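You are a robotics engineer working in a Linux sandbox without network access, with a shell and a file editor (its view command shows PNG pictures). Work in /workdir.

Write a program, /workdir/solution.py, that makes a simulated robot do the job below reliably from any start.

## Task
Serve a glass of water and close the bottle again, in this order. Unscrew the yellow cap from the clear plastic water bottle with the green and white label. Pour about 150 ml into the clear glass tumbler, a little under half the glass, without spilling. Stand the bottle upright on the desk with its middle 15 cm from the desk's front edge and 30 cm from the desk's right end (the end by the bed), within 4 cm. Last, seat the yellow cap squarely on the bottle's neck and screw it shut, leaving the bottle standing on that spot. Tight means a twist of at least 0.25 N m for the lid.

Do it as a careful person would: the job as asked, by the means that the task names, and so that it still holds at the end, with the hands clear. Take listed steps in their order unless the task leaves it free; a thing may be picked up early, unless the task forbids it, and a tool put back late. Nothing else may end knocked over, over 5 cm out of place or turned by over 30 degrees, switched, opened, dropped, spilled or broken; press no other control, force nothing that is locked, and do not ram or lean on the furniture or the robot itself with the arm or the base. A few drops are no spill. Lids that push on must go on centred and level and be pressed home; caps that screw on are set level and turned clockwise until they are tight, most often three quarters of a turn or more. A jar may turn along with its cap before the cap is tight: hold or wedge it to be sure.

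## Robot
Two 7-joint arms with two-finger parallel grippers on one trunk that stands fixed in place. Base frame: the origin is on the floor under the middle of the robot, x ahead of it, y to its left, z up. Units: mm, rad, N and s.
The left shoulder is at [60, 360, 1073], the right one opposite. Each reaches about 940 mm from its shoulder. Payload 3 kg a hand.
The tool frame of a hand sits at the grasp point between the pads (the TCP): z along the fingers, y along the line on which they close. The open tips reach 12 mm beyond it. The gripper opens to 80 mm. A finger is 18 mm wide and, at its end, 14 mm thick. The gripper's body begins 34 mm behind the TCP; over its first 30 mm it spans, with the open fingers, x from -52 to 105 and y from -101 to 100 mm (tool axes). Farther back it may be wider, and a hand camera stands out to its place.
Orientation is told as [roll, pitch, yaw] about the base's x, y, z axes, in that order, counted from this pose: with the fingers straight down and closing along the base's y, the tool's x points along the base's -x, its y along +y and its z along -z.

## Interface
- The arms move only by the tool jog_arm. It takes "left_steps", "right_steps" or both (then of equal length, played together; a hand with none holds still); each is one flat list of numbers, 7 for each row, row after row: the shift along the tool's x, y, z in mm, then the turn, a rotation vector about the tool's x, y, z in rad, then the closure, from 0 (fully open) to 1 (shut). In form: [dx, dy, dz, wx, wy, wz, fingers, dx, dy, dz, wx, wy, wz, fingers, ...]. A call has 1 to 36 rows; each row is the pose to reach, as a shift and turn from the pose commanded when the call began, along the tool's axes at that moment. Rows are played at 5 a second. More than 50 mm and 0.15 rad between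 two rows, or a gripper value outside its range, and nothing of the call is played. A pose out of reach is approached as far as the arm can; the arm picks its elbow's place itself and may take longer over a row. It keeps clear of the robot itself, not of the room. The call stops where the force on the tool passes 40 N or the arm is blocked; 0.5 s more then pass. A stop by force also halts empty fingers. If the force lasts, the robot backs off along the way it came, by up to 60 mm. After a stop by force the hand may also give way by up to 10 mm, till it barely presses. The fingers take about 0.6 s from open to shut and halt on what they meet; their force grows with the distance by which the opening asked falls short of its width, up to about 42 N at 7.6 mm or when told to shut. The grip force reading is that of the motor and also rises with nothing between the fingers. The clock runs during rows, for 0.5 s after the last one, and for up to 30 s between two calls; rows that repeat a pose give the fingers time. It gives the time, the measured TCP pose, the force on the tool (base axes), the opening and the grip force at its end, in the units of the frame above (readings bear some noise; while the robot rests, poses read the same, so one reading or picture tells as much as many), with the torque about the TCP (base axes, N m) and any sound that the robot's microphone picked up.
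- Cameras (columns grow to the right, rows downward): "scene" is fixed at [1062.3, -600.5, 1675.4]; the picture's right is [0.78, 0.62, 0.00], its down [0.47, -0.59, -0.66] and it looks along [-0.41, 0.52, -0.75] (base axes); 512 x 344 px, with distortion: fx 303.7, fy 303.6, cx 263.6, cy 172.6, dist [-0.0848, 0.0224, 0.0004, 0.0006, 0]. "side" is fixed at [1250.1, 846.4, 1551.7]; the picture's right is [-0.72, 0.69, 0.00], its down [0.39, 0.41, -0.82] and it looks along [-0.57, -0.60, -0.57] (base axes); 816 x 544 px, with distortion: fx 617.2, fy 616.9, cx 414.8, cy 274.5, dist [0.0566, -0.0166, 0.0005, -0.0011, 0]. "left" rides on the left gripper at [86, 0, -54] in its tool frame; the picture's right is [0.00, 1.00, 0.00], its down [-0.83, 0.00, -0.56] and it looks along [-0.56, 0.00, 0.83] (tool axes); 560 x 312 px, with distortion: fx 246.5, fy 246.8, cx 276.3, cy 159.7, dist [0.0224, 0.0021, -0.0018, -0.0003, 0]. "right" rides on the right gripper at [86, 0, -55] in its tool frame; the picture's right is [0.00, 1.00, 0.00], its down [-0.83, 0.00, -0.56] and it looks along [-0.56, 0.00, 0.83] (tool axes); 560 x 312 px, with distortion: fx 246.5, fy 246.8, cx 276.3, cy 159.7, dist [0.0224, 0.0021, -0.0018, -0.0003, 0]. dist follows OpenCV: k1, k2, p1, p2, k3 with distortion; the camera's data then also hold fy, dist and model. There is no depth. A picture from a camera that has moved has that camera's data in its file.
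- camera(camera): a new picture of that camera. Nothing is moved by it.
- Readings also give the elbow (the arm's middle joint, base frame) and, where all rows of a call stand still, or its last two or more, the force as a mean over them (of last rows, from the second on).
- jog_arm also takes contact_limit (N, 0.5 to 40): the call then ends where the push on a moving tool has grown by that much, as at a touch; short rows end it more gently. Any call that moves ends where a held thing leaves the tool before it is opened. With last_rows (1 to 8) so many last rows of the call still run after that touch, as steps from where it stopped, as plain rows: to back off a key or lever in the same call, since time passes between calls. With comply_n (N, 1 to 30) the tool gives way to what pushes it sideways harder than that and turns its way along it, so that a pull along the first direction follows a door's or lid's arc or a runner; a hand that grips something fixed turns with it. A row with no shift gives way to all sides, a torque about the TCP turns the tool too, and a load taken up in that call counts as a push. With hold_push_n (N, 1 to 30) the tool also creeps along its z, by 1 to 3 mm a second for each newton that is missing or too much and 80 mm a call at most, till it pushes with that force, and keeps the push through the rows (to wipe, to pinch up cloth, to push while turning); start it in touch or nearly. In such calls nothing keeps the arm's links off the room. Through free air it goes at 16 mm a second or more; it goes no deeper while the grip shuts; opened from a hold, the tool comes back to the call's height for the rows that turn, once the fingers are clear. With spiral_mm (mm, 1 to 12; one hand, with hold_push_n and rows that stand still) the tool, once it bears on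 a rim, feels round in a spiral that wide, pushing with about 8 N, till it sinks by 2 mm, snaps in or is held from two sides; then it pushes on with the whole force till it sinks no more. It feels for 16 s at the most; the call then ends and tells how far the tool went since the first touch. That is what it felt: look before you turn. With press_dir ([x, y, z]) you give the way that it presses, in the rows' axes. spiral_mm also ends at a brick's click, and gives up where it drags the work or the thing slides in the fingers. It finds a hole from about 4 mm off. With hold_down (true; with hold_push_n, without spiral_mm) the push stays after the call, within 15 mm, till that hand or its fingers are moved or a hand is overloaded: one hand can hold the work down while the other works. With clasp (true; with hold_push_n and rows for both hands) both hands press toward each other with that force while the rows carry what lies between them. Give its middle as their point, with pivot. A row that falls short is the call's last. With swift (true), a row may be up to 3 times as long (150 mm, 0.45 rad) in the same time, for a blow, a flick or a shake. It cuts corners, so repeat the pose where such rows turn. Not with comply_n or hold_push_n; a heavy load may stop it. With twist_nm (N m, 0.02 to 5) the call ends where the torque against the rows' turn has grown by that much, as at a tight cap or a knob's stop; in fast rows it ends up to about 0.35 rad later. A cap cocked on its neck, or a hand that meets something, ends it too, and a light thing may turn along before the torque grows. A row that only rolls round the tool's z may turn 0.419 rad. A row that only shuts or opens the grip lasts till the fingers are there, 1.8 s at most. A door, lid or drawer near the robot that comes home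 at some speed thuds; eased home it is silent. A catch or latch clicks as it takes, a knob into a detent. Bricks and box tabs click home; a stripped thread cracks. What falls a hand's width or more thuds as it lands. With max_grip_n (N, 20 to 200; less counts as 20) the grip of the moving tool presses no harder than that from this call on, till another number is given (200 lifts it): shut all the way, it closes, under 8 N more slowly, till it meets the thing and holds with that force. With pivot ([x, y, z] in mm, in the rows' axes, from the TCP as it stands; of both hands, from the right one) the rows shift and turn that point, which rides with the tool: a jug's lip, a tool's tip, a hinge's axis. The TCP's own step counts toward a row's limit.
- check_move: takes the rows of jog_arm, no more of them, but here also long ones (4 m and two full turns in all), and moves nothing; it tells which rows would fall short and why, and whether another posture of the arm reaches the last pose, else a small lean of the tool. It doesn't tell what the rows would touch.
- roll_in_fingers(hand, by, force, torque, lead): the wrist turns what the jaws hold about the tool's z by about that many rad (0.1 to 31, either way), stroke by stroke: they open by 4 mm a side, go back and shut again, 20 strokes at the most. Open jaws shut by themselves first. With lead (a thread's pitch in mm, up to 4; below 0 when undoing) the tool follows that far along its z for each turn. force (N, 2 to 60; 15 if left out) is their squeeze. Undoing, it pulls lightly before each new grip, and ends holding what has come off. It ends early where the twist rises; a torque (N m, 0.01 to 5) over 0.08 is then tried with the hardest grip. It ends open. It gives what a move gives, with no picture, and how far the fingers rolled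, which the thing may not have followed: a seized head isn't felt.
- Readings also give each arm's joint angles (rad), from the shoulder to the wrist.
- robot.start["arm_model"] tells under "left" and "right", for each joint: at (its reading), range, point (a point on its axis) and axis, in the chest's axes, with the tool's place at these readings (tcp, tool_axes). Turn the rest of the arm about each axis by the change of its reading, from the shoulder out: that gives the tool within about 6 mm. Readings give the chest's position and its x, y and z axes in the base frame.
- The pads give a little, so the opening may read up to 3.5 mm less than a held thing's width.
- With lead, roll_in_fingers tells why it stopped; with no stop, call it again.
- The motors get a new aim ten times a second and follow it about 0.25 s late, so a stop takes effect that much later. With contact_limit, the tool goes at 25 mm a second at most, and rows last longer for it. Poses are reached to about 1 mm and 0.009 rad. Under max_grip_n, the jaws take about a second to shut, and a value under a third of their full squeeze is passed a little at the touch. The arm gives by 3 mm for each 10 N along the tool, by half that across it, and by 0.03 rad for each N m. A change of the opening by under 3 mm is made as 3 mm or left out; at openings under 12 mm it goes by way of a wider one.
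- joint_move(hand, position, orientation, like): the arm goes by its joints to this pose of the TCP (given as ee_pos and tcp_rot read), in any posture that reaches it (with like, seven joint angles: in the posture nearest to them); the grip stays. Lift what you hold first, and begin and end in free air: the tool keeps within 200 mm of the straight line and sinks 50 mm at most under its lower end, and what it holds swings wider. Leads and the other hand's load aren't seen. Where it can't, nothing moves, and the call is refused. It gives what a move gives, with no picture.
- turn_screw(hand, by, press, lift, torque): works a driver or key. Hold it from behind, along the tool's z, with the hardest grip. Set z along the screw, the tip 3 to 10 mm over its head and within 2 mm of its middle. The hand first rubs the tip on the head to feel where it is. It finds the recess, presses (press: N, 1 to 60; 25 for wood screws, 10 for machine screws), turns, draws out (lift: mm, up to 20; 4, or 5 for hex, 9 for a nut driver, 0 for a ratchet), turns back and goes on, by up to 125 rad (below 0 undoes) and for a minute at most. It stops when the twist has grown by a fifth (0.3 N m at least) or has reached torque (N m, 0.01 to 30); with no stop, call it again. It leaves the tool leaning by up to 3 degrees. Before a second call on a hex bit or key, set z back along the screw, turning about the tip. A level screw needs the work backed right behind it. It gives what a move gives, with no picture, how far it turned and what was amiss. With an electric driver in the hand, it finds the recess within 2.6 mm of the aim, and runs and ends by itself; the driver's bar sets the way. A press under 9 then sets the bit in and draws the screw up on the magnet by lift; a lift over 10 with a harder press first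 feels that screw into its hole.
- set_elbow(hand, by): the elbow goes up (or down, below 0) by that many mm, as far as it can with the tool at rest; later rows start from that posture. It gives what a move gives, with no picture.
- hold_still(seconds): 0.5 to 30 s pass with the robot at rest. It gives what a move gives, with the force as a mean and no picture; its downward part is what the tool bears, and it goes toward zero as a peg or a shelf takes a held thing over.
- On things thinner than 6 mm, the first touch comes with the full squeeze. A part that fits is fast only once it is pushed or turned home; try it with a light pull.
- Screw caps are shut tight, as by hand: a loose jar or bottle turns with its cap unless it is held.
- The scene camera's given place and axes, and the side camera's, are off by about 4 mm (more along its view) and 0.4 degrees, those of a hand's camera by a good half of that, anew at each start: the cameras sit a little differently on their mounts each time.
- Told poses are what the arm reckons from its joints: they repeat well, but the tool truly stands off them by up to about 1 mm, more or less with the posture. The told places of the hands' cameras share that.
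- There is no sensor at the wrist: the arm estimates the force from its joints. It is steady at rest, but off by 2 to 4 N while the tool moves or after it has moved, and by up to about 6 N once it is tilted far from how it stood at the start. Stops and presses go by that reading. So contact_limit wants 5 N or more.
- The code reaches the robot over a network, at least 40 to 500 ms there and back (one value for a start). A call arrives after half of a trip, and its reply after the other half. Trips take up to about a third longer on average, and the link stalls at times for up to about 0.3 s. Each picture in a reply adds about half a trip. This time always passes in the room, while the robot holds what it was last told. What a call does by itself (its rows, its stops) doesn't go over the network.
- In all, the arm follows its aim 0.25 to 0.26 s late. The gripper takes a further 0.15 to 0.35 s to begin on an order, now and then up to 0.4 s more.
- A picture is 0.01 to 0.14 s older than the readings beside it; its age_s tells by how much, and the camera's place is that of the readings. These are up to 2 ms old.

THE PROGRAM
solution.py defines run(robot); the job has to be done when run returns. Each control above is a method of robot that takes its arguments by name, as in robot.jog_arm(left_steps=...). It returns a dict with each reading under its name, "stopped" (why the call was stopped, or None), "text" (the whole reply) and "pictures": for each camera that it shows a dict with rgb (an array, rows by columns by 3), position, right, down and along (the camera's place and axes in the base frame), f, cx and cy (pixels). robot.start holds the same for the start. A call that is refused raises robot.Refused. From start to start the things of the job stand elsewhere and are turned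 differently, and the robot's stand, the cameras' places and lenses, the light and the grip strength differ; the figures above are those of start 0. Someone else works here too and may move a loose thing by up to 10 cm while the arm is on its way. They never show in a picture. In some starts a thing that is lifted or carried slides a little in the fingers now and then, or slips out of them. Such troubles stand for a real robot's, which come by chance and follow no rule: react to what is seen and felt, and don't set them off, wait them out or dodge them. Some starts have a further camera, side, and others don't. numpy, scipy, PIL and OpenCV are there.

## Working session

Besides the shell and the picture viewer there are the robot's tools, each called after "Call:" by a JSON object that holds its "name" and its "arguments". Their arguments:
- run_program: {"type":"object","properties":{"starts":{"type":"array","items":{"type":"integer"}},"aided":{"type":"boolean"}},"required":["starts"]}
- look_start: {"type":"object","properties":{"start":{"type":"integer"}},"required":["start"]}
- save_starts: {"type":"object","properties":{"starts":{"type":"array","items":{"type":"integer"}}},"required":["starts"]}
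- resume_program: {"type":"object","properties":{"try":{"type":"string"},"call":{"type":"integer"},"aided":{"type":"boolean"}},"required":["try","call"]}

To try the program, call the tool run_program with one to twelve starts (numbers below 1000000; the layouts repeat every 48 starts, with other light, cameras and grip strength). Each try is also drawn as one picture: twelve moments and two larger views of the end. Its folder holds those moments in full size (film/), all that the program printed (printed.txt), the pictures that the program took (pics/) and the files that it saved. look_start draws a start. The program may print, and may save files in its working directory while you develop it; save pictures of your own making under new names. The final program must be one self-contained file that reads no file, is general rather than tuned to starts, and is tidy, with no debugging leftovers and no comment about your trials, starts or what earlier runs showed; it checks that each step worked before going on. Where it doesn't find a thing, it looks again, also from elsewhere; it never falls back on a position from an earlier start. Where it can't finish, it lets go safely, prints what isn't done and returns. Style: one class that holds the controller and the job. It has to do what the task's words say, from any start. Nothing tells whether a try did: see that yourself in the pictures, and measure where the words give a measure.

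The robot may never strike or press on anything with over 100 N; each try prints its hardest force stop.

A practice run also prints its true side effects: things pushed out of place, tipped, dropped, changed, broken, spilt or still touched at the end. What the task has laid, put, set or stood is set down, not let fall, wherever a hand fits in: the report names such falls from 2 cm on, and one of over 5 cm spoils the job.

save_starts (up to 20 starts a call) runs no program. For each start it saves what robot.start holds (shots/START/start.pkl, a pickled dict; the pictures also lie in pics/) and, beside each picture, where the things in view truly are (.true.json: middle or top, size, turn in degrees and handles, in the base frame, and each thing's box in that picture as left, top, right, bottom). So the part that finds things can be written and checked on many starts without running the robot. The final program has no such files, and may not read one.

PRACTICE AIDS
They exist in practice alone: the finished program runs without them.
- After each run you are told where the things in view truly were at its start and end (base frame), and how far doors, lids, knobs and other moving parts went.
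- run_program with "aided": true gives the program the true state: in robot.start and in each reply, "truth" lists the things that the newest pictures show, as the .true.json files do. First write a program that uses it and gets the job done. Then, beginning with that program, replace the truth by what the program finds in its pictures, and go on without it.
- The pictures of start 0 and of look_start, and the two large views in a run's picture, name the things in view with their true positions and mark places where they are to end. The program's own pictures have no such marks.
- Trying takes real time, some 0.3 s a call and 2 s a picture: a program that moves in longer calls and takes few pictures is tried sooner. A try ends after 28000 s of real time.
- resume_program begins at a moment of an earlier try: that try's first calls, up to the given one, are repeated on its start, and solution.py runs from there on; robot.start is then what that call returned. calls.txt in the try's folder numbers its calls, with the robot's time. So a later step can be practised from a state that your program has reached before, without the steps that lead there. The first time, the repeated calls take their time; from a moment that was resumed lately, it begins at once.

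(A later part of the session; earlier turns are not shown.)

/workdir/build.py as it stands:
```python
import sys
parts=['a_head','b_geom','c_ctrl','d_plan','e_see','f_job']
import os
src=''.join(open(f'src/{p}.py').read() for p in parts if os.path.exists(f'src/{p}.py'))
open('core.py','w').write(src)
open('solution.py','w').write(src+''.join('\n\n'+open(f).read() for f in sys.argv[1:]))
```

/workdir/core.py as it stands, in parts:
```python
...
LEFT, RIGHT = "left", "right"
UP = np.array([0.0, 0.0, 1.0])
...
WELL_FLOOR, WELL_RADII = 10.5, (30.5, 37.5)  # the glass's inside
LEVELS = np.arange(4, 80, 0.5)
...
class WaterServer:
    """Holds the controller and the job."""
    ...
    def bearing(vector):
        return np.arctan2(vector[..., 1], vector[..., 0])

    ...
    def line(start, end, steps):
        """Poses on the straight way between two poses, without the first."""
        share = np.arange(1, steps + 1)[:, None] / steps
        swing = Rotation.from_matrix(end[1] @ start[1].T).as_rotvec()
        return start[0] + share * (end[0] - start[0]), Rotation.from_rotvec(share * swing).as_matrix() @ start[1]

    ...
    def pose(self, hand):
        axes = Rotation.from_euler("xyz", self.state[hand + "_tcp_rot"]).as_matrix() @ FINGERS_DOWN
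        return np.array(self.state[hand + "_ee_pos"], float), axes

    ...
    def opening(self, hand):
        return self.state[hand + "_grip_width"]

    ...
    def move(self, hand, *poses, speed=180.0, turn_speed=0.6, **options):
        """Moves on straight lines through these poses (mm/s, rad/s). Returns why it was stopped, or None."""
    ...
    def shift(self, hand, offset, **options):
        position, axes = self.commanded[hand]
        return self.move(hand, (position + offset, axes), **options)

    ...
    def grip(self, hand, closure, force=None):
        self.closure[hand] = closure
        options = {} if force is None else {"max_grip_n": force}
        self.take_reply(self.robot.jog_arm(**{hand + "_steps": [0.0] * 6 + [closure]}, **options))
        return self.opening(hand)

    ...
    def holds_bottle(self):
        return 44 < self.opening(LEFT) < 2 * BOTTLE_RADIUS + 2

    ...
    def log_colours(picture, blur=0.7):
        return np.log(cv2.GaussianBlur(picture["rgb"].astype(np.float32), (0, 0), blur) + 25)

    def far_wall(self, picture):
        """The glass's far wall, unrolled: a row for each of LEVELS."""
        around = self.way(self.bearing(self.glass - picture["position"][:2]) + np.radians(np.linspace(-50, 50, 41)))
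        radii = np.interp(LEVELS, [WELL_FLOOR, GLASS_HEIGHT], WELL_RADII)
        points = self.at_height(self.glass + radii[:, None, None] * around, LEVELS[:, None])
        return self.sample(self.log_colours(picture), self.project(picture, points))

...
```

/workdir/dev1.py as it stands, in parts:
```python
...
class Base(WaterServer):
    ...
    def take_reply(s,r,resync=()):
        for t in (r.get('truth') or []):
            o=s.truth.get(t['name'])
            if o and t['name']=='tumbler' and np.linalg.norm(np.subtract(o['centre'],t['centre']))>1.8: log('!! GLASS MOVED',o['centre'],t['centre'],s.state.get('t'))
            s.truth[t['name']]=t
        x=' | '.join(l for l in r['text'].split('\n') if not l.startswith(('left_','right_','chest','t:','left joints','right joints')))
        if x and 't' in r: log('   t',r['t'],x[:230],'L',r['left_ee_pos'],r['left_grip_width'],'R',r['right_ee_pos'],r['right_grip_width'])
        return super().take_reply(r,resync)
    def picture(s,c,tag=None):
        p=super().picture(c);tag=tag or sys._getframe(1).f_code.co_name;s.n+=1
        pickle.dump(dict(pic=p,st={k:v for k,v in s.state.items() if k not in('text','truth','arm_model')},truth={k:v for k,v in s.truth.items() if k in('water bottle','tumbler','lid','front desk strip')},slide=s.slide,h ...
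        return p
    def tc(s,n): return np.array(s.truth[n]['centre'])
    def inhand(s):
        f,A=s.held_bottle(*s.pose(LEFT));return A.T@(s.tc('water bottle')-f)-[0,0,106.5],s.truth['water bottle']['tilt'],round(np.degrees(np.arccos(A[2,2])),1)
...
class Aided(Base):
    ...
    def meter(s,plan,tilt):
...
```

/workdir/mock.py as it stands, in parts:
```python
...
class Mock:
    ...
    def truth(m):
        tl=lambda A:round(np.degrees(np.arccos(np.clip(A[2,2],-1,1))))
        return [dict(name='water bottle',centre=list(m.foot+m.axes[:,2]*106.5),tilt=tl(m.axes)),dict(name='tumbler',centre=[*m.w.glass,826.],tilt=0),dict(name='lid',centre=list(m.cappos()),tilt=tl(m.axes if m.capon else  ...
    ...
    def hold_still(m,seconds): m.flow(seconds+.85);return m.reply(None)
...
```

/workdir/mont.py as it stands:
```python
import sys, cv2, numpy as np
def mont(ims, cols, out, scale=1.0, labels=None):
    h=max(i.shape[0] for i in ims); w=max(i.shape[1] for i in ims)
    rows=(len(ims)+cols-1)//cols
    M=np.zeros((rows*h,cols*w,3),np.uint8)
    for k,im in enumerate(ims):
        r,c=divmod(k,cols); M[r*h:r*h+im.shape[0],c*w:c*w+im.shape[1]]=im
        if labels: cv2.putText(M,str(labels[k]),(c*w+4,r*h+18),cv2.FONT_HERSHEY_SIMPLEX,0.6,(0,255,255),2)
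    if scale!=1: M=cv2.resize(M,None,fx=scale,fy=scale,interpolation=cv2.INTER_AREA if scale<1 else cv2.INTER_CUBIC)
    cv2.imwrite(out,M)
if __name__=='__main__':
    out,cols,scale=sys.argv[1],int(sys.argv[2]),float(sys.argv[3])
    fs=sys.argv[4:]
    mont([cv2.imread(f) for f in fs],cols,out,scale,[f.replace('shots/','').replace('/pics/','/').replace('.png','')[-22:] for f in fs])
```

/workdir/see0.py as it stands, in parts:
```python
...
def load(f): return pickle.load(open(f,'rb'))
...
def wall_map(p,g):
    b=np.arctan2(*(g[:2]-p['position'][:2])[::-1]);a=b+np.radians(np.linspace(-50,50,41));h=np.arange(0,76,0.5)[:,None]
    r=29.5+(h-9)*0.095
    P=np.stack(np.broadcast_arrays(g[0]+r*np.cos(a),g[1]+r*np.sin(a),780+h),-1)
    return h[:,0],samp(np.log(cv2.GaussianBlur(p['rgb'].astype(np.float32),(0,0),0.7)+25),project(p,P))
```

```bash
cd /workdir && python3 - <<'E'
from see0 import *
from mont import mont
ims=[];lab=[]
for i in (1,2,3,4,7,9,10,12,15,19,31):
    D=load(f'runs/010_start{i}/meter.pkl')
    print(i,' '.join(f"{d[1]:.0f}{'r' if d[2]=='rest' else ''}:{d[3]:.0f}"+(f"({d[4]})" if d[4] else '') for d in D if d[1]>70))
    fs=sorted(glob.glob(f'runs/010_start{i}/*_m_right.pkl'))
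    ims.append(load(fs[-1])['pic']['rgb'][...,::-1].copy());lab.append(i)
mont(ims,3,'view/a.png',1,lab)
for i in (1,2,3,4,6,7,9,10,12,15,19,31):
    print(i,[(round(d['st']['t']),d['st']['left_grip_width'],d['st']['left_finger_force']) for d in map(load,sorted(glob.glob(f'runs/010_start{i}/*hold_left.pkl')))])
E
```

```text
1 71:0 73:0 75:0 77:0 79:0 81:16 82:22 82r:26(-6.38) 82r:31(-6.24) 82r:30(-6.21) 84:33 85:36 87:42 87r:48(-6.21) 87r:51(-6.04) 87r:52(-5.96) 87:55
2 71:0 73:0 75:0 77:0 79:0 81:24 81r:28(0.86) 81r:30(0.96) 81r:34(1.03) 82:34 84:40 84r:43(1.41) 84r:46(1.52) 84r:48(1.56) 85:49 85:50 86:52 87:54
3 71:0 73:0 75:0 77:0 79:0 81:0 83:12 84:33 84r:39(0.75) 84r:42(0.91) 84r:44(1.01) 85:44 85r:46(0.71) 85r:48(0.78) 85r:48(0.8) 86:49 87:51 87:60
4 71:0 73:0 75:0 77:0 79:16 80:21 80r:24(-3.07) 80r:26(-2.99) 80r:27(-2.94) 82:28 83:34 85:39 85r:44(-1.16) 85r:48(-1.03) 85r:48(-0.94) 85:50 86:53
7 71:0 73:0 75:0 77:0 79:0 81:0 83:22 83r:35(-4.8) 83r:13(-4.67) 83r:38(-4.59)
9 71:0 73:0 75:0 77:0 79:0 81:15 82:20 82r:24(-3.01) 82r:27(-2.9) 82r:28(-2.81) 84:30 85:38 85r:42(-3.21) 85r:44(-3.11) 85r:46(-3.04) 86:46 87:48 87:58
10 71:0 73:0 75:0 77:0 79:13 80:21 80r:24(-2.81) 80r:26(-2.74) 80r:27(-2.68) 82:28 83:34 85:40 85r:45(0.48) 85r:48(0.59) 85r:49(0.68) 85:50 86:54
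12 71:0 73:0 75:0 77:0 79:0 81:24 81r:30(-1.07) 81r:32(-0.93) 81r:32(-0.89) 82:34 84:38 84r:42(-1.72) 84r:44(-1.63) 84r:48(-1.57) 85:49 85:52 86:53 87:54
15 71:0 73:0 75:0 77:0 79:0 81:13 82:13 84:12 85:36 85r:41(-5.85) 85r:26(-5.67) 85r:26(-5.56) 87:14 88:15 89:26 91:27 92:43 92r:76(-6.11)
19 71:0 73:0 75:0 77:0 79:0 81:16 82:22 82r:28(-5.47) 82r:30(-5.33) 82r:34(-5.25) 84:36 85:40 85r:45(-4.84) 85r:48(-4.72) 85r:50(-4.61) 86:52 87:53 87:63
31 71:0 73:0 75:0 77:0 79:0 81:20 81r:23(-5.14) 81r:15(-5.08) 81r:26(-4.99) 82:28 84:33 85:23 87:29 88:31 89:24 91:24 92:24 94:24 95:24 96:24
1 [(34, 57.4, 18.1), (36, 57.3, 17.4), (42, 57.3, 17.3), (48, 79.9, 0.0), (50, 57.4, 17.1), (97, 57.3, 18.1), (102, 57.3, 17.5), (106, 57.4, 18.0), (136, 57.3, 17.6), (140, 57.3, 17.0), (146, 57.3, 16.7), (151, 79.9, 0.0), (153, 57.4, 17.5)]
2 [(35, 59.3, 14.9), (38, 58.9, 16.3), (42, 58.9, 16.1), (48, 80.0, 0.1), (51, 59.7, 12.8), (120, 56.9, 16.7), (124, 56.9, 15.9), (130, 56.9, 16.7), (174, 56.9, 15.5), (180, 56.9, 16.3), (183, 56.9, 15.7), (189, 80.0, 0.1), (192, 57.3, 15.6)]
3 [(32, 57.2, 16.6), (34, 56.9, 17.2), (40, 56.9, 17.8), (46, 79.8, 0.0), (48, 57.7, 15.2), (98, 55.9, 17.9), (102, 55.9, 17.4), (108, 55.9, 18.7), (145, 55.9, 17.9), (150, 55.9, 17.8), (152, 55.9, 18.0), (158, 79.8, 0.0), (161, 55.9, 17.4)]
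4 [(39, 57.4, 16.9), (42, 56.6, 19.1), (48, 56.6, 18.9), (54, 79.5, 0.0), (57, 57.7, 17.5), (107, 55.9, 18.7), (109, 55.9, 18.9), (115, 55.9, 19.5), (156, 55.9, 18.8), (161, 55.5, 19.0), (165, 55.5, 18.8), (172, 79.5, 0.0), (175, 56.2, 17.1)]
6 [(32, 59.0, 12.2), (35, 51.7, 15.2), (38, 51.7, 0.1)]
7 [(41, 58.8, 16.1), (44, 57.6, 17.7), (52, 57.6, 17.7), (58, 79.6, 0.1), (61, 58.8, 12.3), (115, 57.6, 17.9), (118, 57.6, 18.6), (124, 57.6, 18.3), (157, 57.6, 18.2), (164, 57.6, 17.4), (170, 57.6, 18.0), (176, 80.0, 0.0), (179, 58.8, 14.2)]
9 [(33, 57.5, 19.5), (34, 57.3, 18.5), (40, 57.3, 18.1), (44, 80.0, 0.0), (46, 58.4, 14.2), (90, 57.8, 17.0), (92, 57.8, 17.1), (97, 57.8, 17.2), (126, 57.8, 17.2), (130, 57.8, 16.3), (134, 57.5, 16.5), (138, 79.8, 0.1), (141, 57.5, 18.9)]
10 [(37, 58.9, 13.5), (40, 58.3, 16.3), (44, 58.3, 16.3), (50, 79.9, 0.0), (52, 59.4, 12.5), (104, 58.1, 16.4), (109, 58.1, 16.2), (114, 58.1, 17.6), (156, 58.1, 17.2), (162, 58.1, 16.8), (166, 58.1, 17.0), (172, 79.9, 0.0), (175, 58.3, 15.2)]
12 [(42, 56.8, 14.5), (44, 55.8, 16.4), (53, 55.6, 16.8), (60, 79.6, 0.0), (63, 55.8, 17.3), (114, 55.6, 17.7), (120, 55.6, 16.9), (126, 55.8, 18.0), (176, 55.6, 17.3), (183, 55.6, 17.7), (191, 55.6, 17.0), (198, 79.6, 0.0), (201, 55.6, 17.3)]
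15 [(31, 58.0, 14.2), (33, 57.3, 15.6), (37, 57.3, 15.5), (42, 80.0, 0.0), (45, 57.8, 14.8), (108, 56.5, 16.2), (112, 56.5, 15.7), (116, 56.7, 16.7), (145, 56.5, 15.7), (149, 56.5, 16.1), (154, 56.7, 16.1), (159, 79.6, 0.1), (162, 56.9, 15.5)]
19 [(29, 56.9, 17.0), (76, 56.5, 17.6), (79, 56.5, 17.4), (84, 56.5, 17.9), (112, 56.5, 18.0), (116, 56.5, 17.2), (120, 56.5, 17.6), (125, 80.0, 0.0), (127, 57.1, 14.5)]
31 [(41, 57.3, 17.0), (44, 57.3, 17.0), (54, 57.0, 18.6), (61, 79.8, 0.0), (64, 57.4, 16.8), (116, 57.0, 18.0), (122, 57.0, 17.6), (128, 56.6, 18.8), (182, 56.2, 17.9), (188, 56.2, 17.4), (196, 55.2, 17.9), (203, 80.0, 0.1), (206, 56.6, 16.4)]
```

View /workdir/view/a.png

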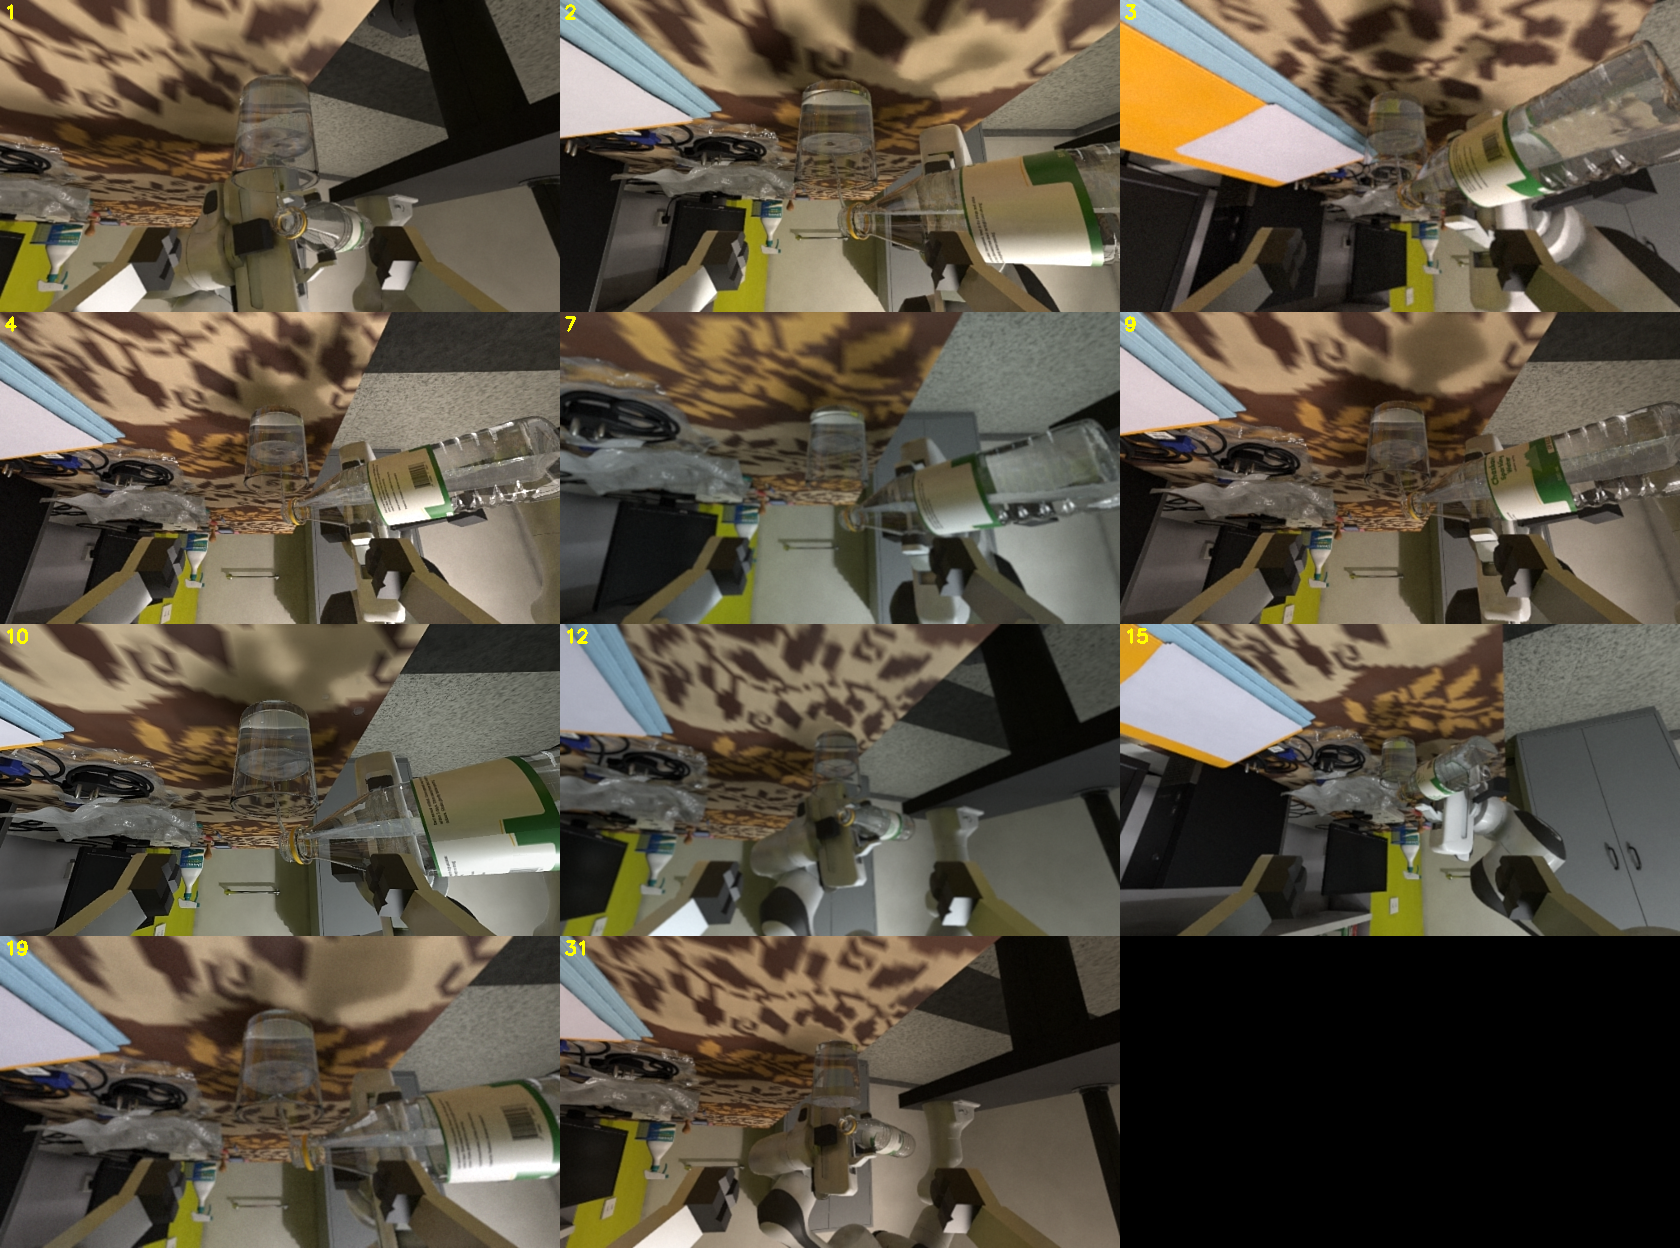

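```bash
cd /workdir && cat > t3.py <<'E'
from see0 import *
from mont import mont
rows=[]
for i in (3,7,9,12,15,19,31):
    D=load(f'runs/010_start{i}/meter.pkl');fs=sorted(glob.glob(f'runs/010_start{i}/*_m_right.pkl'))
    d0=load(fs[0]);g=np.array(d0['truth']['tumbler']['centre']);h,ref=wall_map(d0['pic'],g)
    c=d0['pic']['position'];print(i,round(np.linalg.norm(c-g)),round(np.degrees(np.arcsin((c[2]-826)/np.linalg.norm(c-g)))))
    ims=[]
    for f,d in list(zip(fs[1:],D))[7:25]:
        h,cur=wall_map(load(f)['pic'],g);R=cur-ref
        im=cv2.resize(np.clip(128+R[::-1,:,::-1]*350,0,255).astype(np.uint8),None,fx=2,fy=1.6);y=int((75.5-d[3])*3.2);cv2.line(im,(0,y),(8,y),(0,0,255),2);ims.append(im)
    ims+=[0*im]*(18-len(ims));rows.append(np.hstack(ims))
cv2.imwrite('view/a.png',np.vstack(rows))
E
python3 t3.py
```

```text
3 314 26
7 313 20
9 313 27
12 409 26
15 528 26
19 242 27
31 410 19
```

View /workdir/view/a.png

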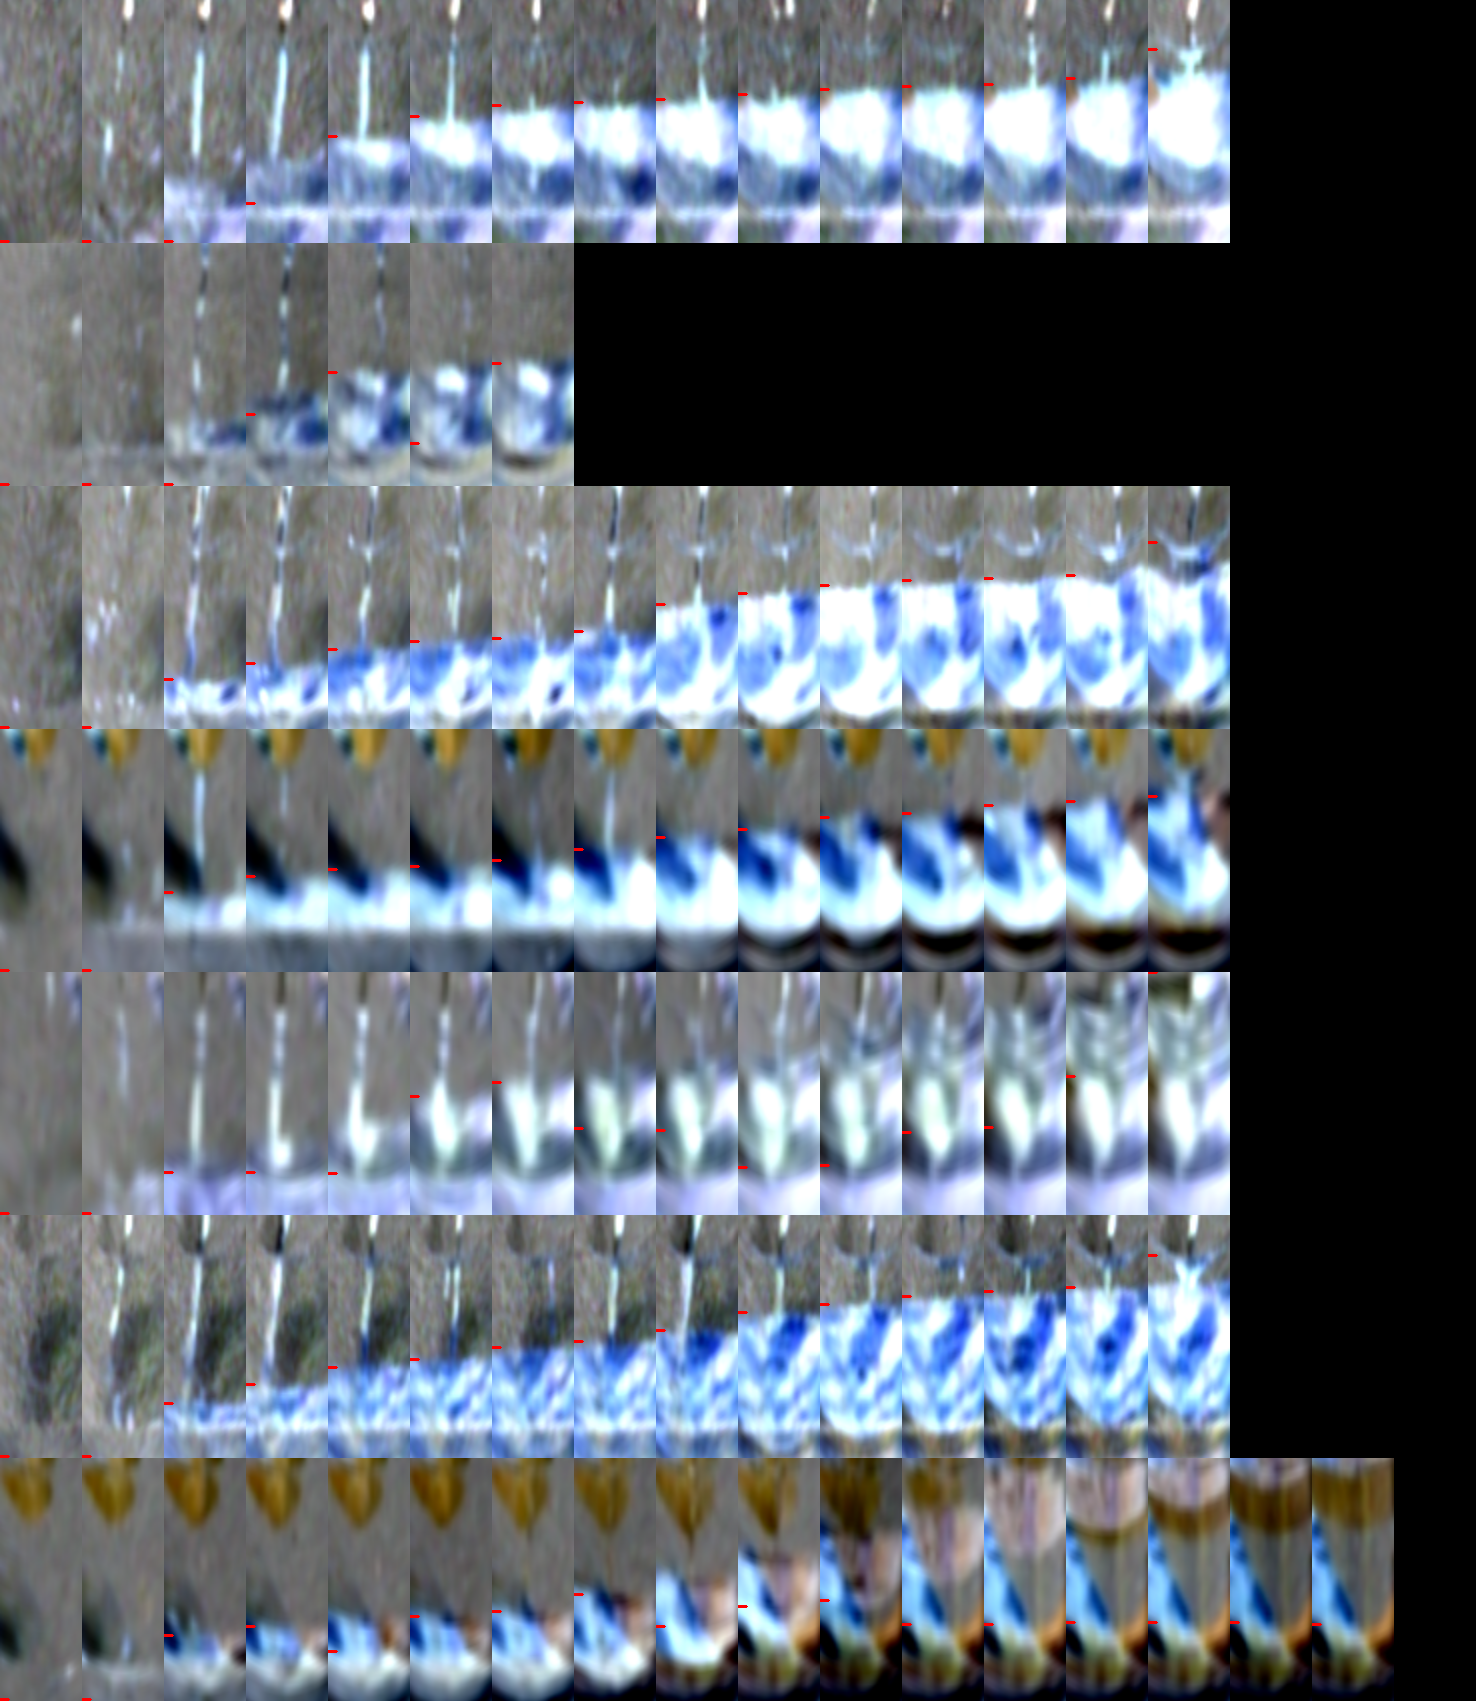

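```bash
cd /workdir && cat > t4.py <<'E'
from see0 import *
import core
from core import *
W=WaterServer.__new__(WaterServer)
out={};rows=[]
def wetness(wall,dry):
    ch=np.linalg.norm(wall-dry,axis=-1)
    return ch
for i in (1,2,3,4,7,9,10,12,15,19,31):
    D=load(f'runs/010_start{i}/meter.pkl');fs=sorted(glob.glob(f'runs/010_start{i}/*_m_right.pkl'))
    d0=load(fs[0]);W.glass=np.array(d0['truth']['tumbler']['centre'][:2])
    def wall(p): return W.far_wall(p)-np.median(W.log_colours(p)[::4,::4]-base[::4,::4],axis=(0,1))
    base=W.log_colours(d0['pic']);dry=wall(d0['pic']);lv=0;res=[];ims=[]
    for f,d in zip(fs[1:],D):
        dd=load(f);w=wall(dd['pic']);ch=np.linalg.norm(w-dry,axis=-1)
        sc=np.clip((ch-0.11)/0.06,-1,1).mean(1)*(LEVELS>WELL_FLOOR-3);cum=np.cumsum(sc)/2
        ok=(LEVELS>=lv-3)&(LEVELS<max(lv,WELL_FLOOR)+18)
        k=np.argmax(np.where(ok,cum,-1e9));lv=LEVELS[k]-1 if cum[k]>1 else 0
        if d[1]>74:
            im=cv2.resize(np.clip(ch[::-1]*800,0,255).astype(np.uint8),None,fx=2,fy=1)[...,None].repeat(3,2);y=int((79.5-lv)*2);cv2.line(im,(0,y),(12,y),(0,0,255),1);ims.append(im)
        fresh=LEVELS>(lv+7 if lv else (0 if d[1]<74 else 20));dry[fresh]=0.3*dry[fresh]+0.7*w[fresh]
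        A=dd['hold'][1];res.append((d[0],np.degrees(np.arccos(A[2,2])),d[1],d[2],lv,d[4],dd['pic']['age_s']))
    out[i]=res;print(i,' '.join(f"{r[2]:.0f}{r[3][0]}:{r[4]:.0f}" for r in res if r[2]>74))
    ims=ims[:19];ims+=[0*im]*(19-len(ims));rows.append(np.hstack(ims))
pickle.dump(out,open('levels.pkl','wb'));cv2.imwrite('view/a.png',np.vstack(rows))
E
python3 t4.py
```

```text
1 75m:0 77m:0 79m:0 81m:14 82m:22 82r:25 82r:30 82r:30 84m:32 85m:36 87m:42 87r:47 87r:50 87r:52 87m:52
2 75m:0 77m:0 79m:0 81m:22 81r:28 81r:30 81r:32 82m:34 84m:38 84r:42 84r:44 84r:46 85m:48 85m:50 86m:52 87m:54
3 75m:0 77m:0 79m:0 81m:18 83m:25 84m:32 84r:38 84r:42 84r:42 85m:44 85r:46 85r:48 85r:48 86m:48 87m:50 87m:53
4 75m:0 77m:0 79m:16 80m:20 80r:24 80r:26 80r:26 82m:28 83m:34 85m:38 85r:44 85r:47 85r:48 85m:50 86m:52
7 75m:0 77m:0 79m:0 81m:18 83m:26 83r:33 83r:36 83r:37
9 75m:0 77m:0 79m:0 81m:14 82m:20 82r:24 82r:26 82r:28 84m:30 85m:38 85r:41 85r:44 85r:45 86m:46 87m:47 87m:53
10 75m:0 77m:0 79m:12 80m:20 80r:24 80r:26 80r:26 82m:28 83m:32 85m:38 85r:44 85r:46 85r:48 85m:50 86m:53
12 75m:0 77m:0 79m:0 81m:24 81r:28 81r:30 81r:32 82m:34 84m:38 84r:42 84r:44 84r:47 85m:48 85m:52 86m:53 87m:56
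15 75m:0 77m:0 79m:0 81m:15 82m:21 84m:28 85m:36 85r:40 85r:43 85r:45 87m:48 88m:51 89m:56 91m:62 92m:70 92r:74
19 75m:0 77m:0 79m:0 81m:16 82m:22 82r:28 82r:31 82r:34 84m:35 85m:39 85r:44 85r:47 85r:50 86m:50 87m:52 87m:54
31 75m:0 77m:0 79m:0 81m:20 81r:22 81r:24 81r:26 82m:27 84m:32 85m:36 87m:44 88m:52 89m:60 91m:71 92m:74 94m:78 95m:78 96m:78
```

View /workdir/view/a.png

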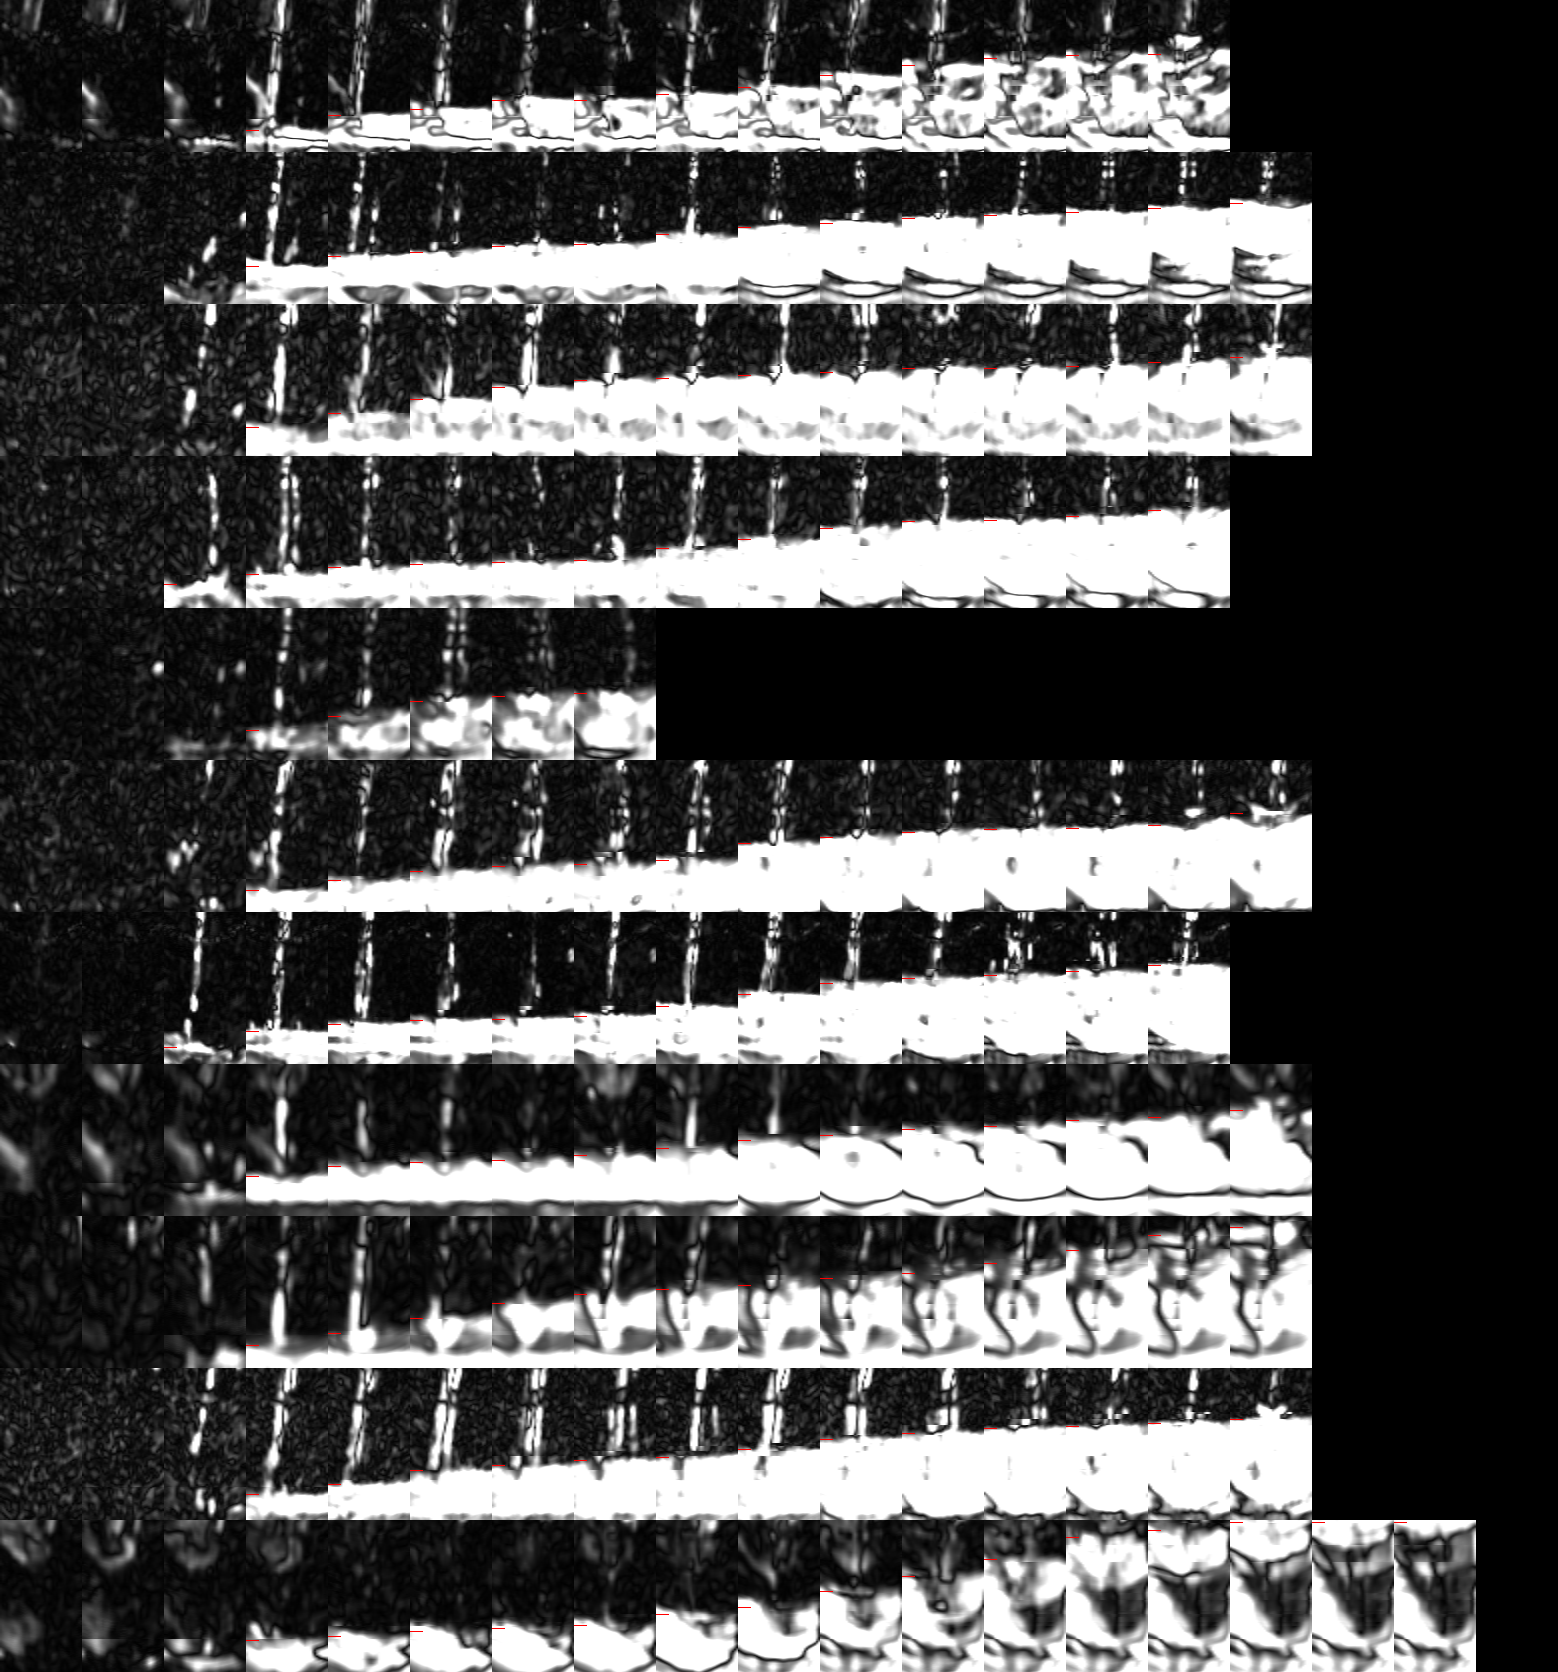

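```bash
cd /workdir && cat > t5.py <<'E'
import pickle,numpy as np
from scipy import optimize
np.set_printoptions(precision=2,suppress=True,linewidth=200)
L=pickle.load(open('levels.pkl','rb'));ids=list(L)
def vol(l,s,fl):
    lo,hi=30.5,np.interp(l,[10.5,92],[30.5,37.5]);return s*np.pi*(l-fl)*(lo*lo+lo*hi+hi*hi)/3000
def sim(R,t0,k,c,p,col):
    T=[R[0][0]-3];A=[R[0][col]]
    for r in R:
        if r[3]=='move': T+=[r[0]-.75,r[0]-.35];A+=[A[-1],r[col]]
    ts=np.arange(R[0][0],R[-1][0]+1,.1);a=np.interp(ts,T,A);V=np.zeros(len(ts));v=0
    for j in range(len(ts)):
        e=k*(a[j]-t0)-v
        if e>0: v+=.1*c*(e/40)**p
        V[j]=v
    return ts,V
for col in (1,2):
  def res(x,show=False):
    k,c,p,s,fl=x[:5];out=[]
    for i,t0 in zip(ids,x[5:]):
        R=L[i];ts,V=sim(R,t0,k,c,p,col)
        e=[(vol(r[4],s,fl)-np.interp(r[0]+.1,ts,V)) for r in R if 16<r[4]<66]
        w=[((b[5]-a[5])*102-(np.interp(b[0]-.45,ts,V)-np.interp(a[0]-.45,ts,V))) for a,b in zip(R,R[1:]) if a[5] is not None and b[5] is not None]
        out+=list(np.array(e)/4)+list(np.array(w)/2)
        if show: print(i,round(t0,1),np.round(e).astype(int),np.round(w,0))
    return out
  f=optimize.least_squares(res,[19,10,1.3,1,10.5]+[78]*len(ids));J=f.jac;print(f.x[:5],np.sqrt(np.diag(np.linalg.inv(J.T@J)))[:5],f.cost);res(f.x,col==2)
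  print([round(vol(l,*f.x[3:5])) for l in (40,50,52,54,56,58,92)])
E
python3 t5.py
```

```text
[18.68 11.27  1.17  1.04 15.55] [0.9  1.8  0.23 0.05 0.69] 63.69432963914325
[81, 117, 124, 132, 139, 147, 290]
[19.01 12.23  1.08  1.05 15.77] [0.91 1.43 0.2  0.05 0.67] 62.0831892405108
1 79.3 [ 1 -2  4 -2  0 -3  1  1  3  2 -4] [ 4. -4.  5. -0.]
2 78.0 [ 5  3  1  5  1  2 -1 -3  1  2 -1 -4 -6] [-1.  1.  1. -2.]
3 79.1 [ 0  4  4  3  3  0 -1 -2  0 -2 -3 -2 -2] [ 1.  2.  2. -1.]
4 78.3 [ 4  3  1  1 -3  3 -2 -1  1 -3 -1  1] [-0.  1.  0.  3.]
7 78.8 [ 0  0  2 -1 -2] [-1.  1.]
9 79.5 [-5 -3 -3 -5 -7  4  2  3  3 -1 -4  9] [2. 2. 1. 1.]
10 78.3 [ 2  1  1 -1 -3 -1 -1  0 -1 -1  1  4] [-1.  2. -1.  2.]
12 78.0 [ 7  4  1  0  0 -4 -6 -6  1  1  4 -1  1] [ 3. -2. -1.  1.]
15 79.0 [-5  1  7  3  0 -1  2 -4 -4  1] [3. 1.]
19 78.6 [-8 -7  2  0  2 -2 -2  0  2  5  3  0 -2] [ 3. -0.  1.  4.]
31 79.2 [ 5 -1  0  1 -1  2 -7 -2  0  7] [-2.  5.]
[81, 117, 125, 132, 140, 148, 292]
```

```bash
cd /workdir && cat runs/010_start6/calls.txt | tail -12; cat > x1.py <<'E'
class Exp(Aided):
    def __init__(s,robot,i):
        st=pickle.load(open(f'/workdir/shots/{i}/start.pkl','rb'))
        for k in ('arm_model','chest position'): robot.start.setdefault(k,st[k])
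        s.truth={};s.n=0;s.state={}
        if 'left_ee_pos' not in robot.start: robot.start.update(robot.hold_still(seconds=.5))
        WaterServer.__init__(s,robot)
        s.picture('scene');s.picture(LEFT);s.picture(RIGHT)
        if 'front desk strip' in s.truth: s.corner=np.array(s.truth['front desk strip']['top'][:2])-[135,665]
        s.glass=s.tc('tumbler')[:2];s.bottle=s.tc('water bottle')[:2]
        for h in (LEFT,RIGHT): s.closure[h]=1. if s.state[h+'_finger_force']>5 else 1-min(80,s.opening(h))/80
        s.holding=s.holds_bottle();s.heading=s.bearing(s.pose(LEFT)[1][:,2])
    def rest(s,sec=1.):
        r=s.take_reply(s.robot.hold_still(seconds=sec));return r['left_mean force'][2]
E
cat > x2.py <<'E'
def run(robot):
  try:
    s=Exp(robot,6)
    def rep(tag): F=s.rest(.6);s.picture(LEFT);print(tag,s.state['t'],'open',s.opening(LEFT),'N',s.state['left_finger_force'],'Fz',F,*s.inhand())
    rep('start');at=s.commanded[LEFT]
    for f in (20,25):
        s.grip(LEFT,1.,f);rep(f'grip{f}')
        s.shift(LEFT,6*UP,speed=30);rep('up6');s.shift(LEFT,14*UP,speed=45);rep('up20')
        s.move(LEFT,(at[0]+(1.5+s.inhand()[0][2]*-1)*UP,at[1]),speed=30);rep('up1');rep('up1');s.grip(LEFT,0.);rep('open');rep('open');s.move(LEFT,at,speed=30)
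    for f in (28,32,36,40,50):
        s.grip(LEFT,1.,f);rep(f'grip{f}')
  except Exception: print(traceback.format_exc()[-600:])
E
python3 build.py dev1.py x1.py x2.py
```

```text
17 28.5 s jog_arm
18 28.7 s camera
19 30.6 s jog_arm
20 32.5 s jog_arm
21 32.6 s camera
22 32.9 s camera
23 35.0 s jog_arm
24 35.3 s camera
25 38.5 s jog_arm
26 38.6 s camera
27 40.1 s jog_arm
28 40.3 s camera
```

Call:
{"name": "resume_program", "arguments": {"try": "runs/010_start6", "call": 20, "aided": true}}

```text
start 6: the program ran to its end; ended at 85 s after 60 calls; force stops 0; side effects: water is still touched; picture: runs/011_start6/film.png
truly, at the start (base frame, mm): water bottle middle [713.0, 237.0, 886.0], turned 109.0 degrees; tumbler middle [705.0, 7.0, 826.0], turned -74.0 degrees; front desk strip top [755.0, 185.0, 780.0], turned -90.0 degrees; lid middle [713.0, 237.0, 990.0], turned 109.0 degrees
truly, at the end (base frame, mm): water bottle middle [713.0, 236.0, 887.0], turned 110.0 degrees; tumbler middle [705.0, 7.0, 826.0], turned -74.0 degrees; front desk strip top [755.0, 185.0, 780.0], turned -90.0 degrees; lid middle [713.0, 236.0, 990.0], turned 110.0 degrees; near power lead middle [986.0, 204.0, 786.0]; crumpled plastic bag middle [996.0, 188.0, 784.0], its own corners [[909.0, 291.0, 787.0], [919.0, 102.0, 780.0], [1080.0, 84.0, 781.0], [1078.0, 284.0, 780.0]], 80% lying open; near lead plug middle [1009.0, 183.0, 800.0], turned 35.0 degrees; near lead connector middle [1054.0, 218.0, 789.0], turned -174.0 degrees; small bubble wrap scrap middle [1065.0, 245.0, 798.0], its own corners [[1011.0, 260.0, 790.0], [1046.0, 192.0, 809.0], [1118.0, 231.0, 787.0], [1081.0, 298.0, 783.0]], 95% lying open; usb stick middle [955.0, 537.0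, 784.0], turned 110.0 degrees; near video lead plug middle [1087.0, 131.0, 788.0], turned 172.0 degrees; large bubble wrap middle [1083.0, 389.0, 805.0], its own corners [[930.0, 503.0, 842.0], [904.0, 323.0, 820.0], [1231.0, 254.0, 830.0], [1264.0, 472.0, 838.0]], 86% lying open; far video lead plug middle [1115.0, 283.0, 787.0], turned -22.0 degrees; video lead middle [1057.0, 4.0, 784.0]; far lead connector middle [1099.0, 99.0, 789.0], turned 178.0 degrees
truly, parts that move: lower blue folder cover turns from 0 (shut) to 178 (open) degrees: -0 at the start, -0 to -0 on the way, -0 at the end; upper blue folder cover turns from 0 (shut) to 178 (open) degrees: -0 at the start, -0 to -0 on the way, -0 at the end; yellow folder cover turns from 0 (shut) to 178 (open) degrees: -0 at the start, -0 to -0 on the way, -0 at the end
start 34.4 open 57.2 N 17.2 Fz -1.1 [0.3 0.5 0.6] 0 0.3
grip20 36.7 open 57.2 N 16.9 Fz -1.43 [0.3 0.5 0.6] 0 0.3
up6 39.0 open 57.2 N 17.0 Fz -3.99 [ 0.4 -0.1 -0.1] 0 0.3
up20 42.4 open 50.7 N 17.3 Fz 1.29 [  0.4   0.3 -21. ] 0 0.1
up1 44.7 open 50.7 N 17.5 Fz -4.63 [  0.4   0.3 -20.4] 0 0.2
up1 46.2 open 50.7 N 16.5 Fz -4.61 [  0.4   0.4 -20.4] 0 0.2
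open 48.9 open 79.8 N 0.1 Fz -1.4 [  0.2   0.3 -22.5] 0 0.2
open 50.4 open 79.8 N 0.1 Fz -1.42 [  0.1   0.3 -22.5] 0 0.1
grip25 55.5 open 56.4 N 22.4 Fz -0.15 [0.5 0.2 0.7] 0 0.0
up6 57.8 open 56.4 N 22.2 Fz -5.24 [ 0.1 -0.2 -0.4] 0 0.1
up20 60.4 open 56.4 N 22.1 Fz -5.64 [0.  0.5 0. ] 0 0.1
up1 63.4 open 56.4 N 22.6 Fz -4.25 [ 0.3 -0.1  0.1] 0 0.1
up1 64.9 open 56.4 N 22.3 Fz -4.25 [ 0.3 -0.1  0.1] 0 0.1
open 67.8 open 79.6 N 0.0 Fz -1.86 [ 0.3 -0.1 -1.8] 0 0.1
open 69.2 open 79.6 N 0.1 Fz -1.84 [ 0.3 -0.1 -1.9] 0 0.1
grip28 74.0 open 56.2 N 26.2 Fz -0.5 [0.4 0.  0.4] 0 0.0
grip32 76.4 open 56.2 N 25.7 Fz -0.54 [0.4 0.  0.4] 0 0.0
grip36 78.8 open 56.2 N 25.8 Fz -0.57 [0.5 0.1 0.4] 0 0.0
grip40 81.6 open 55.4 N 34.9 Fz -0.6 [0.5 0.  0.4] 0 0.0
grip50 84.4 open 54.6 N 45.9 Fz -0.51 [ 0.5 -0.   0.4] 0 0.0
```

```bash
cd /workdir && python3 - <<'E'
from see0 import *
from mont import mont
ids=(1,2,3,4,6,7,9,10,12,15,19,31)
ims=[];lab=[]
for i in ids:
    fs=sorted(glob.glob(f'runs/010_start{i}/0*.pkl'));B=[load(f)['truth']['water bottle']['centre'][:2] for f in fs[:8]]
    print(i,set(map(tuple,B)),load(fs[0])['pic']['f'],end=' | ')
    ims.append(load(glob.glob(f'runs/010_start{i}/*corner_right.pkl')[0])['pic']['rgb'][...,::-1].copy());lab.append(i)
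mont(ims,3,'view/a.png',1,lab)
print(load('shots/0/start.pkl')['arm_model']['right']['range'])
E
```

```text
1 {(833.0, 457.0)} 246.5 | 2 {(656.0, 274.0)} 246.5 | 3 {(664.0, 468.0)} 246.5 | 4 {(711.0, 265.0)} 246.5 | 6 {(713.0, 237.0)} 246.5 | 7 {(730.0, 542.0)} 246.5 | 9 {(672.0, 303.0)} 246.5 | 10 {(833.0, 30.0)} 246.5 | 12 {(649.0, 271.0)} 246.5 | 15 {(735.0, 271.0)} 246.5 | 19 {(646.0, 126.0)} 246.5 | 31 {(731.0, 329.0)} 246.5 | [[-2.86234, 2.86234], [-1.72788, 1.72788], [-2.86234, 2.86234], [0.10472, 3.03687], [-2.86234, 2.86234], [-0.57596, 3.12414], [-3.64774, 2.07694]]
```

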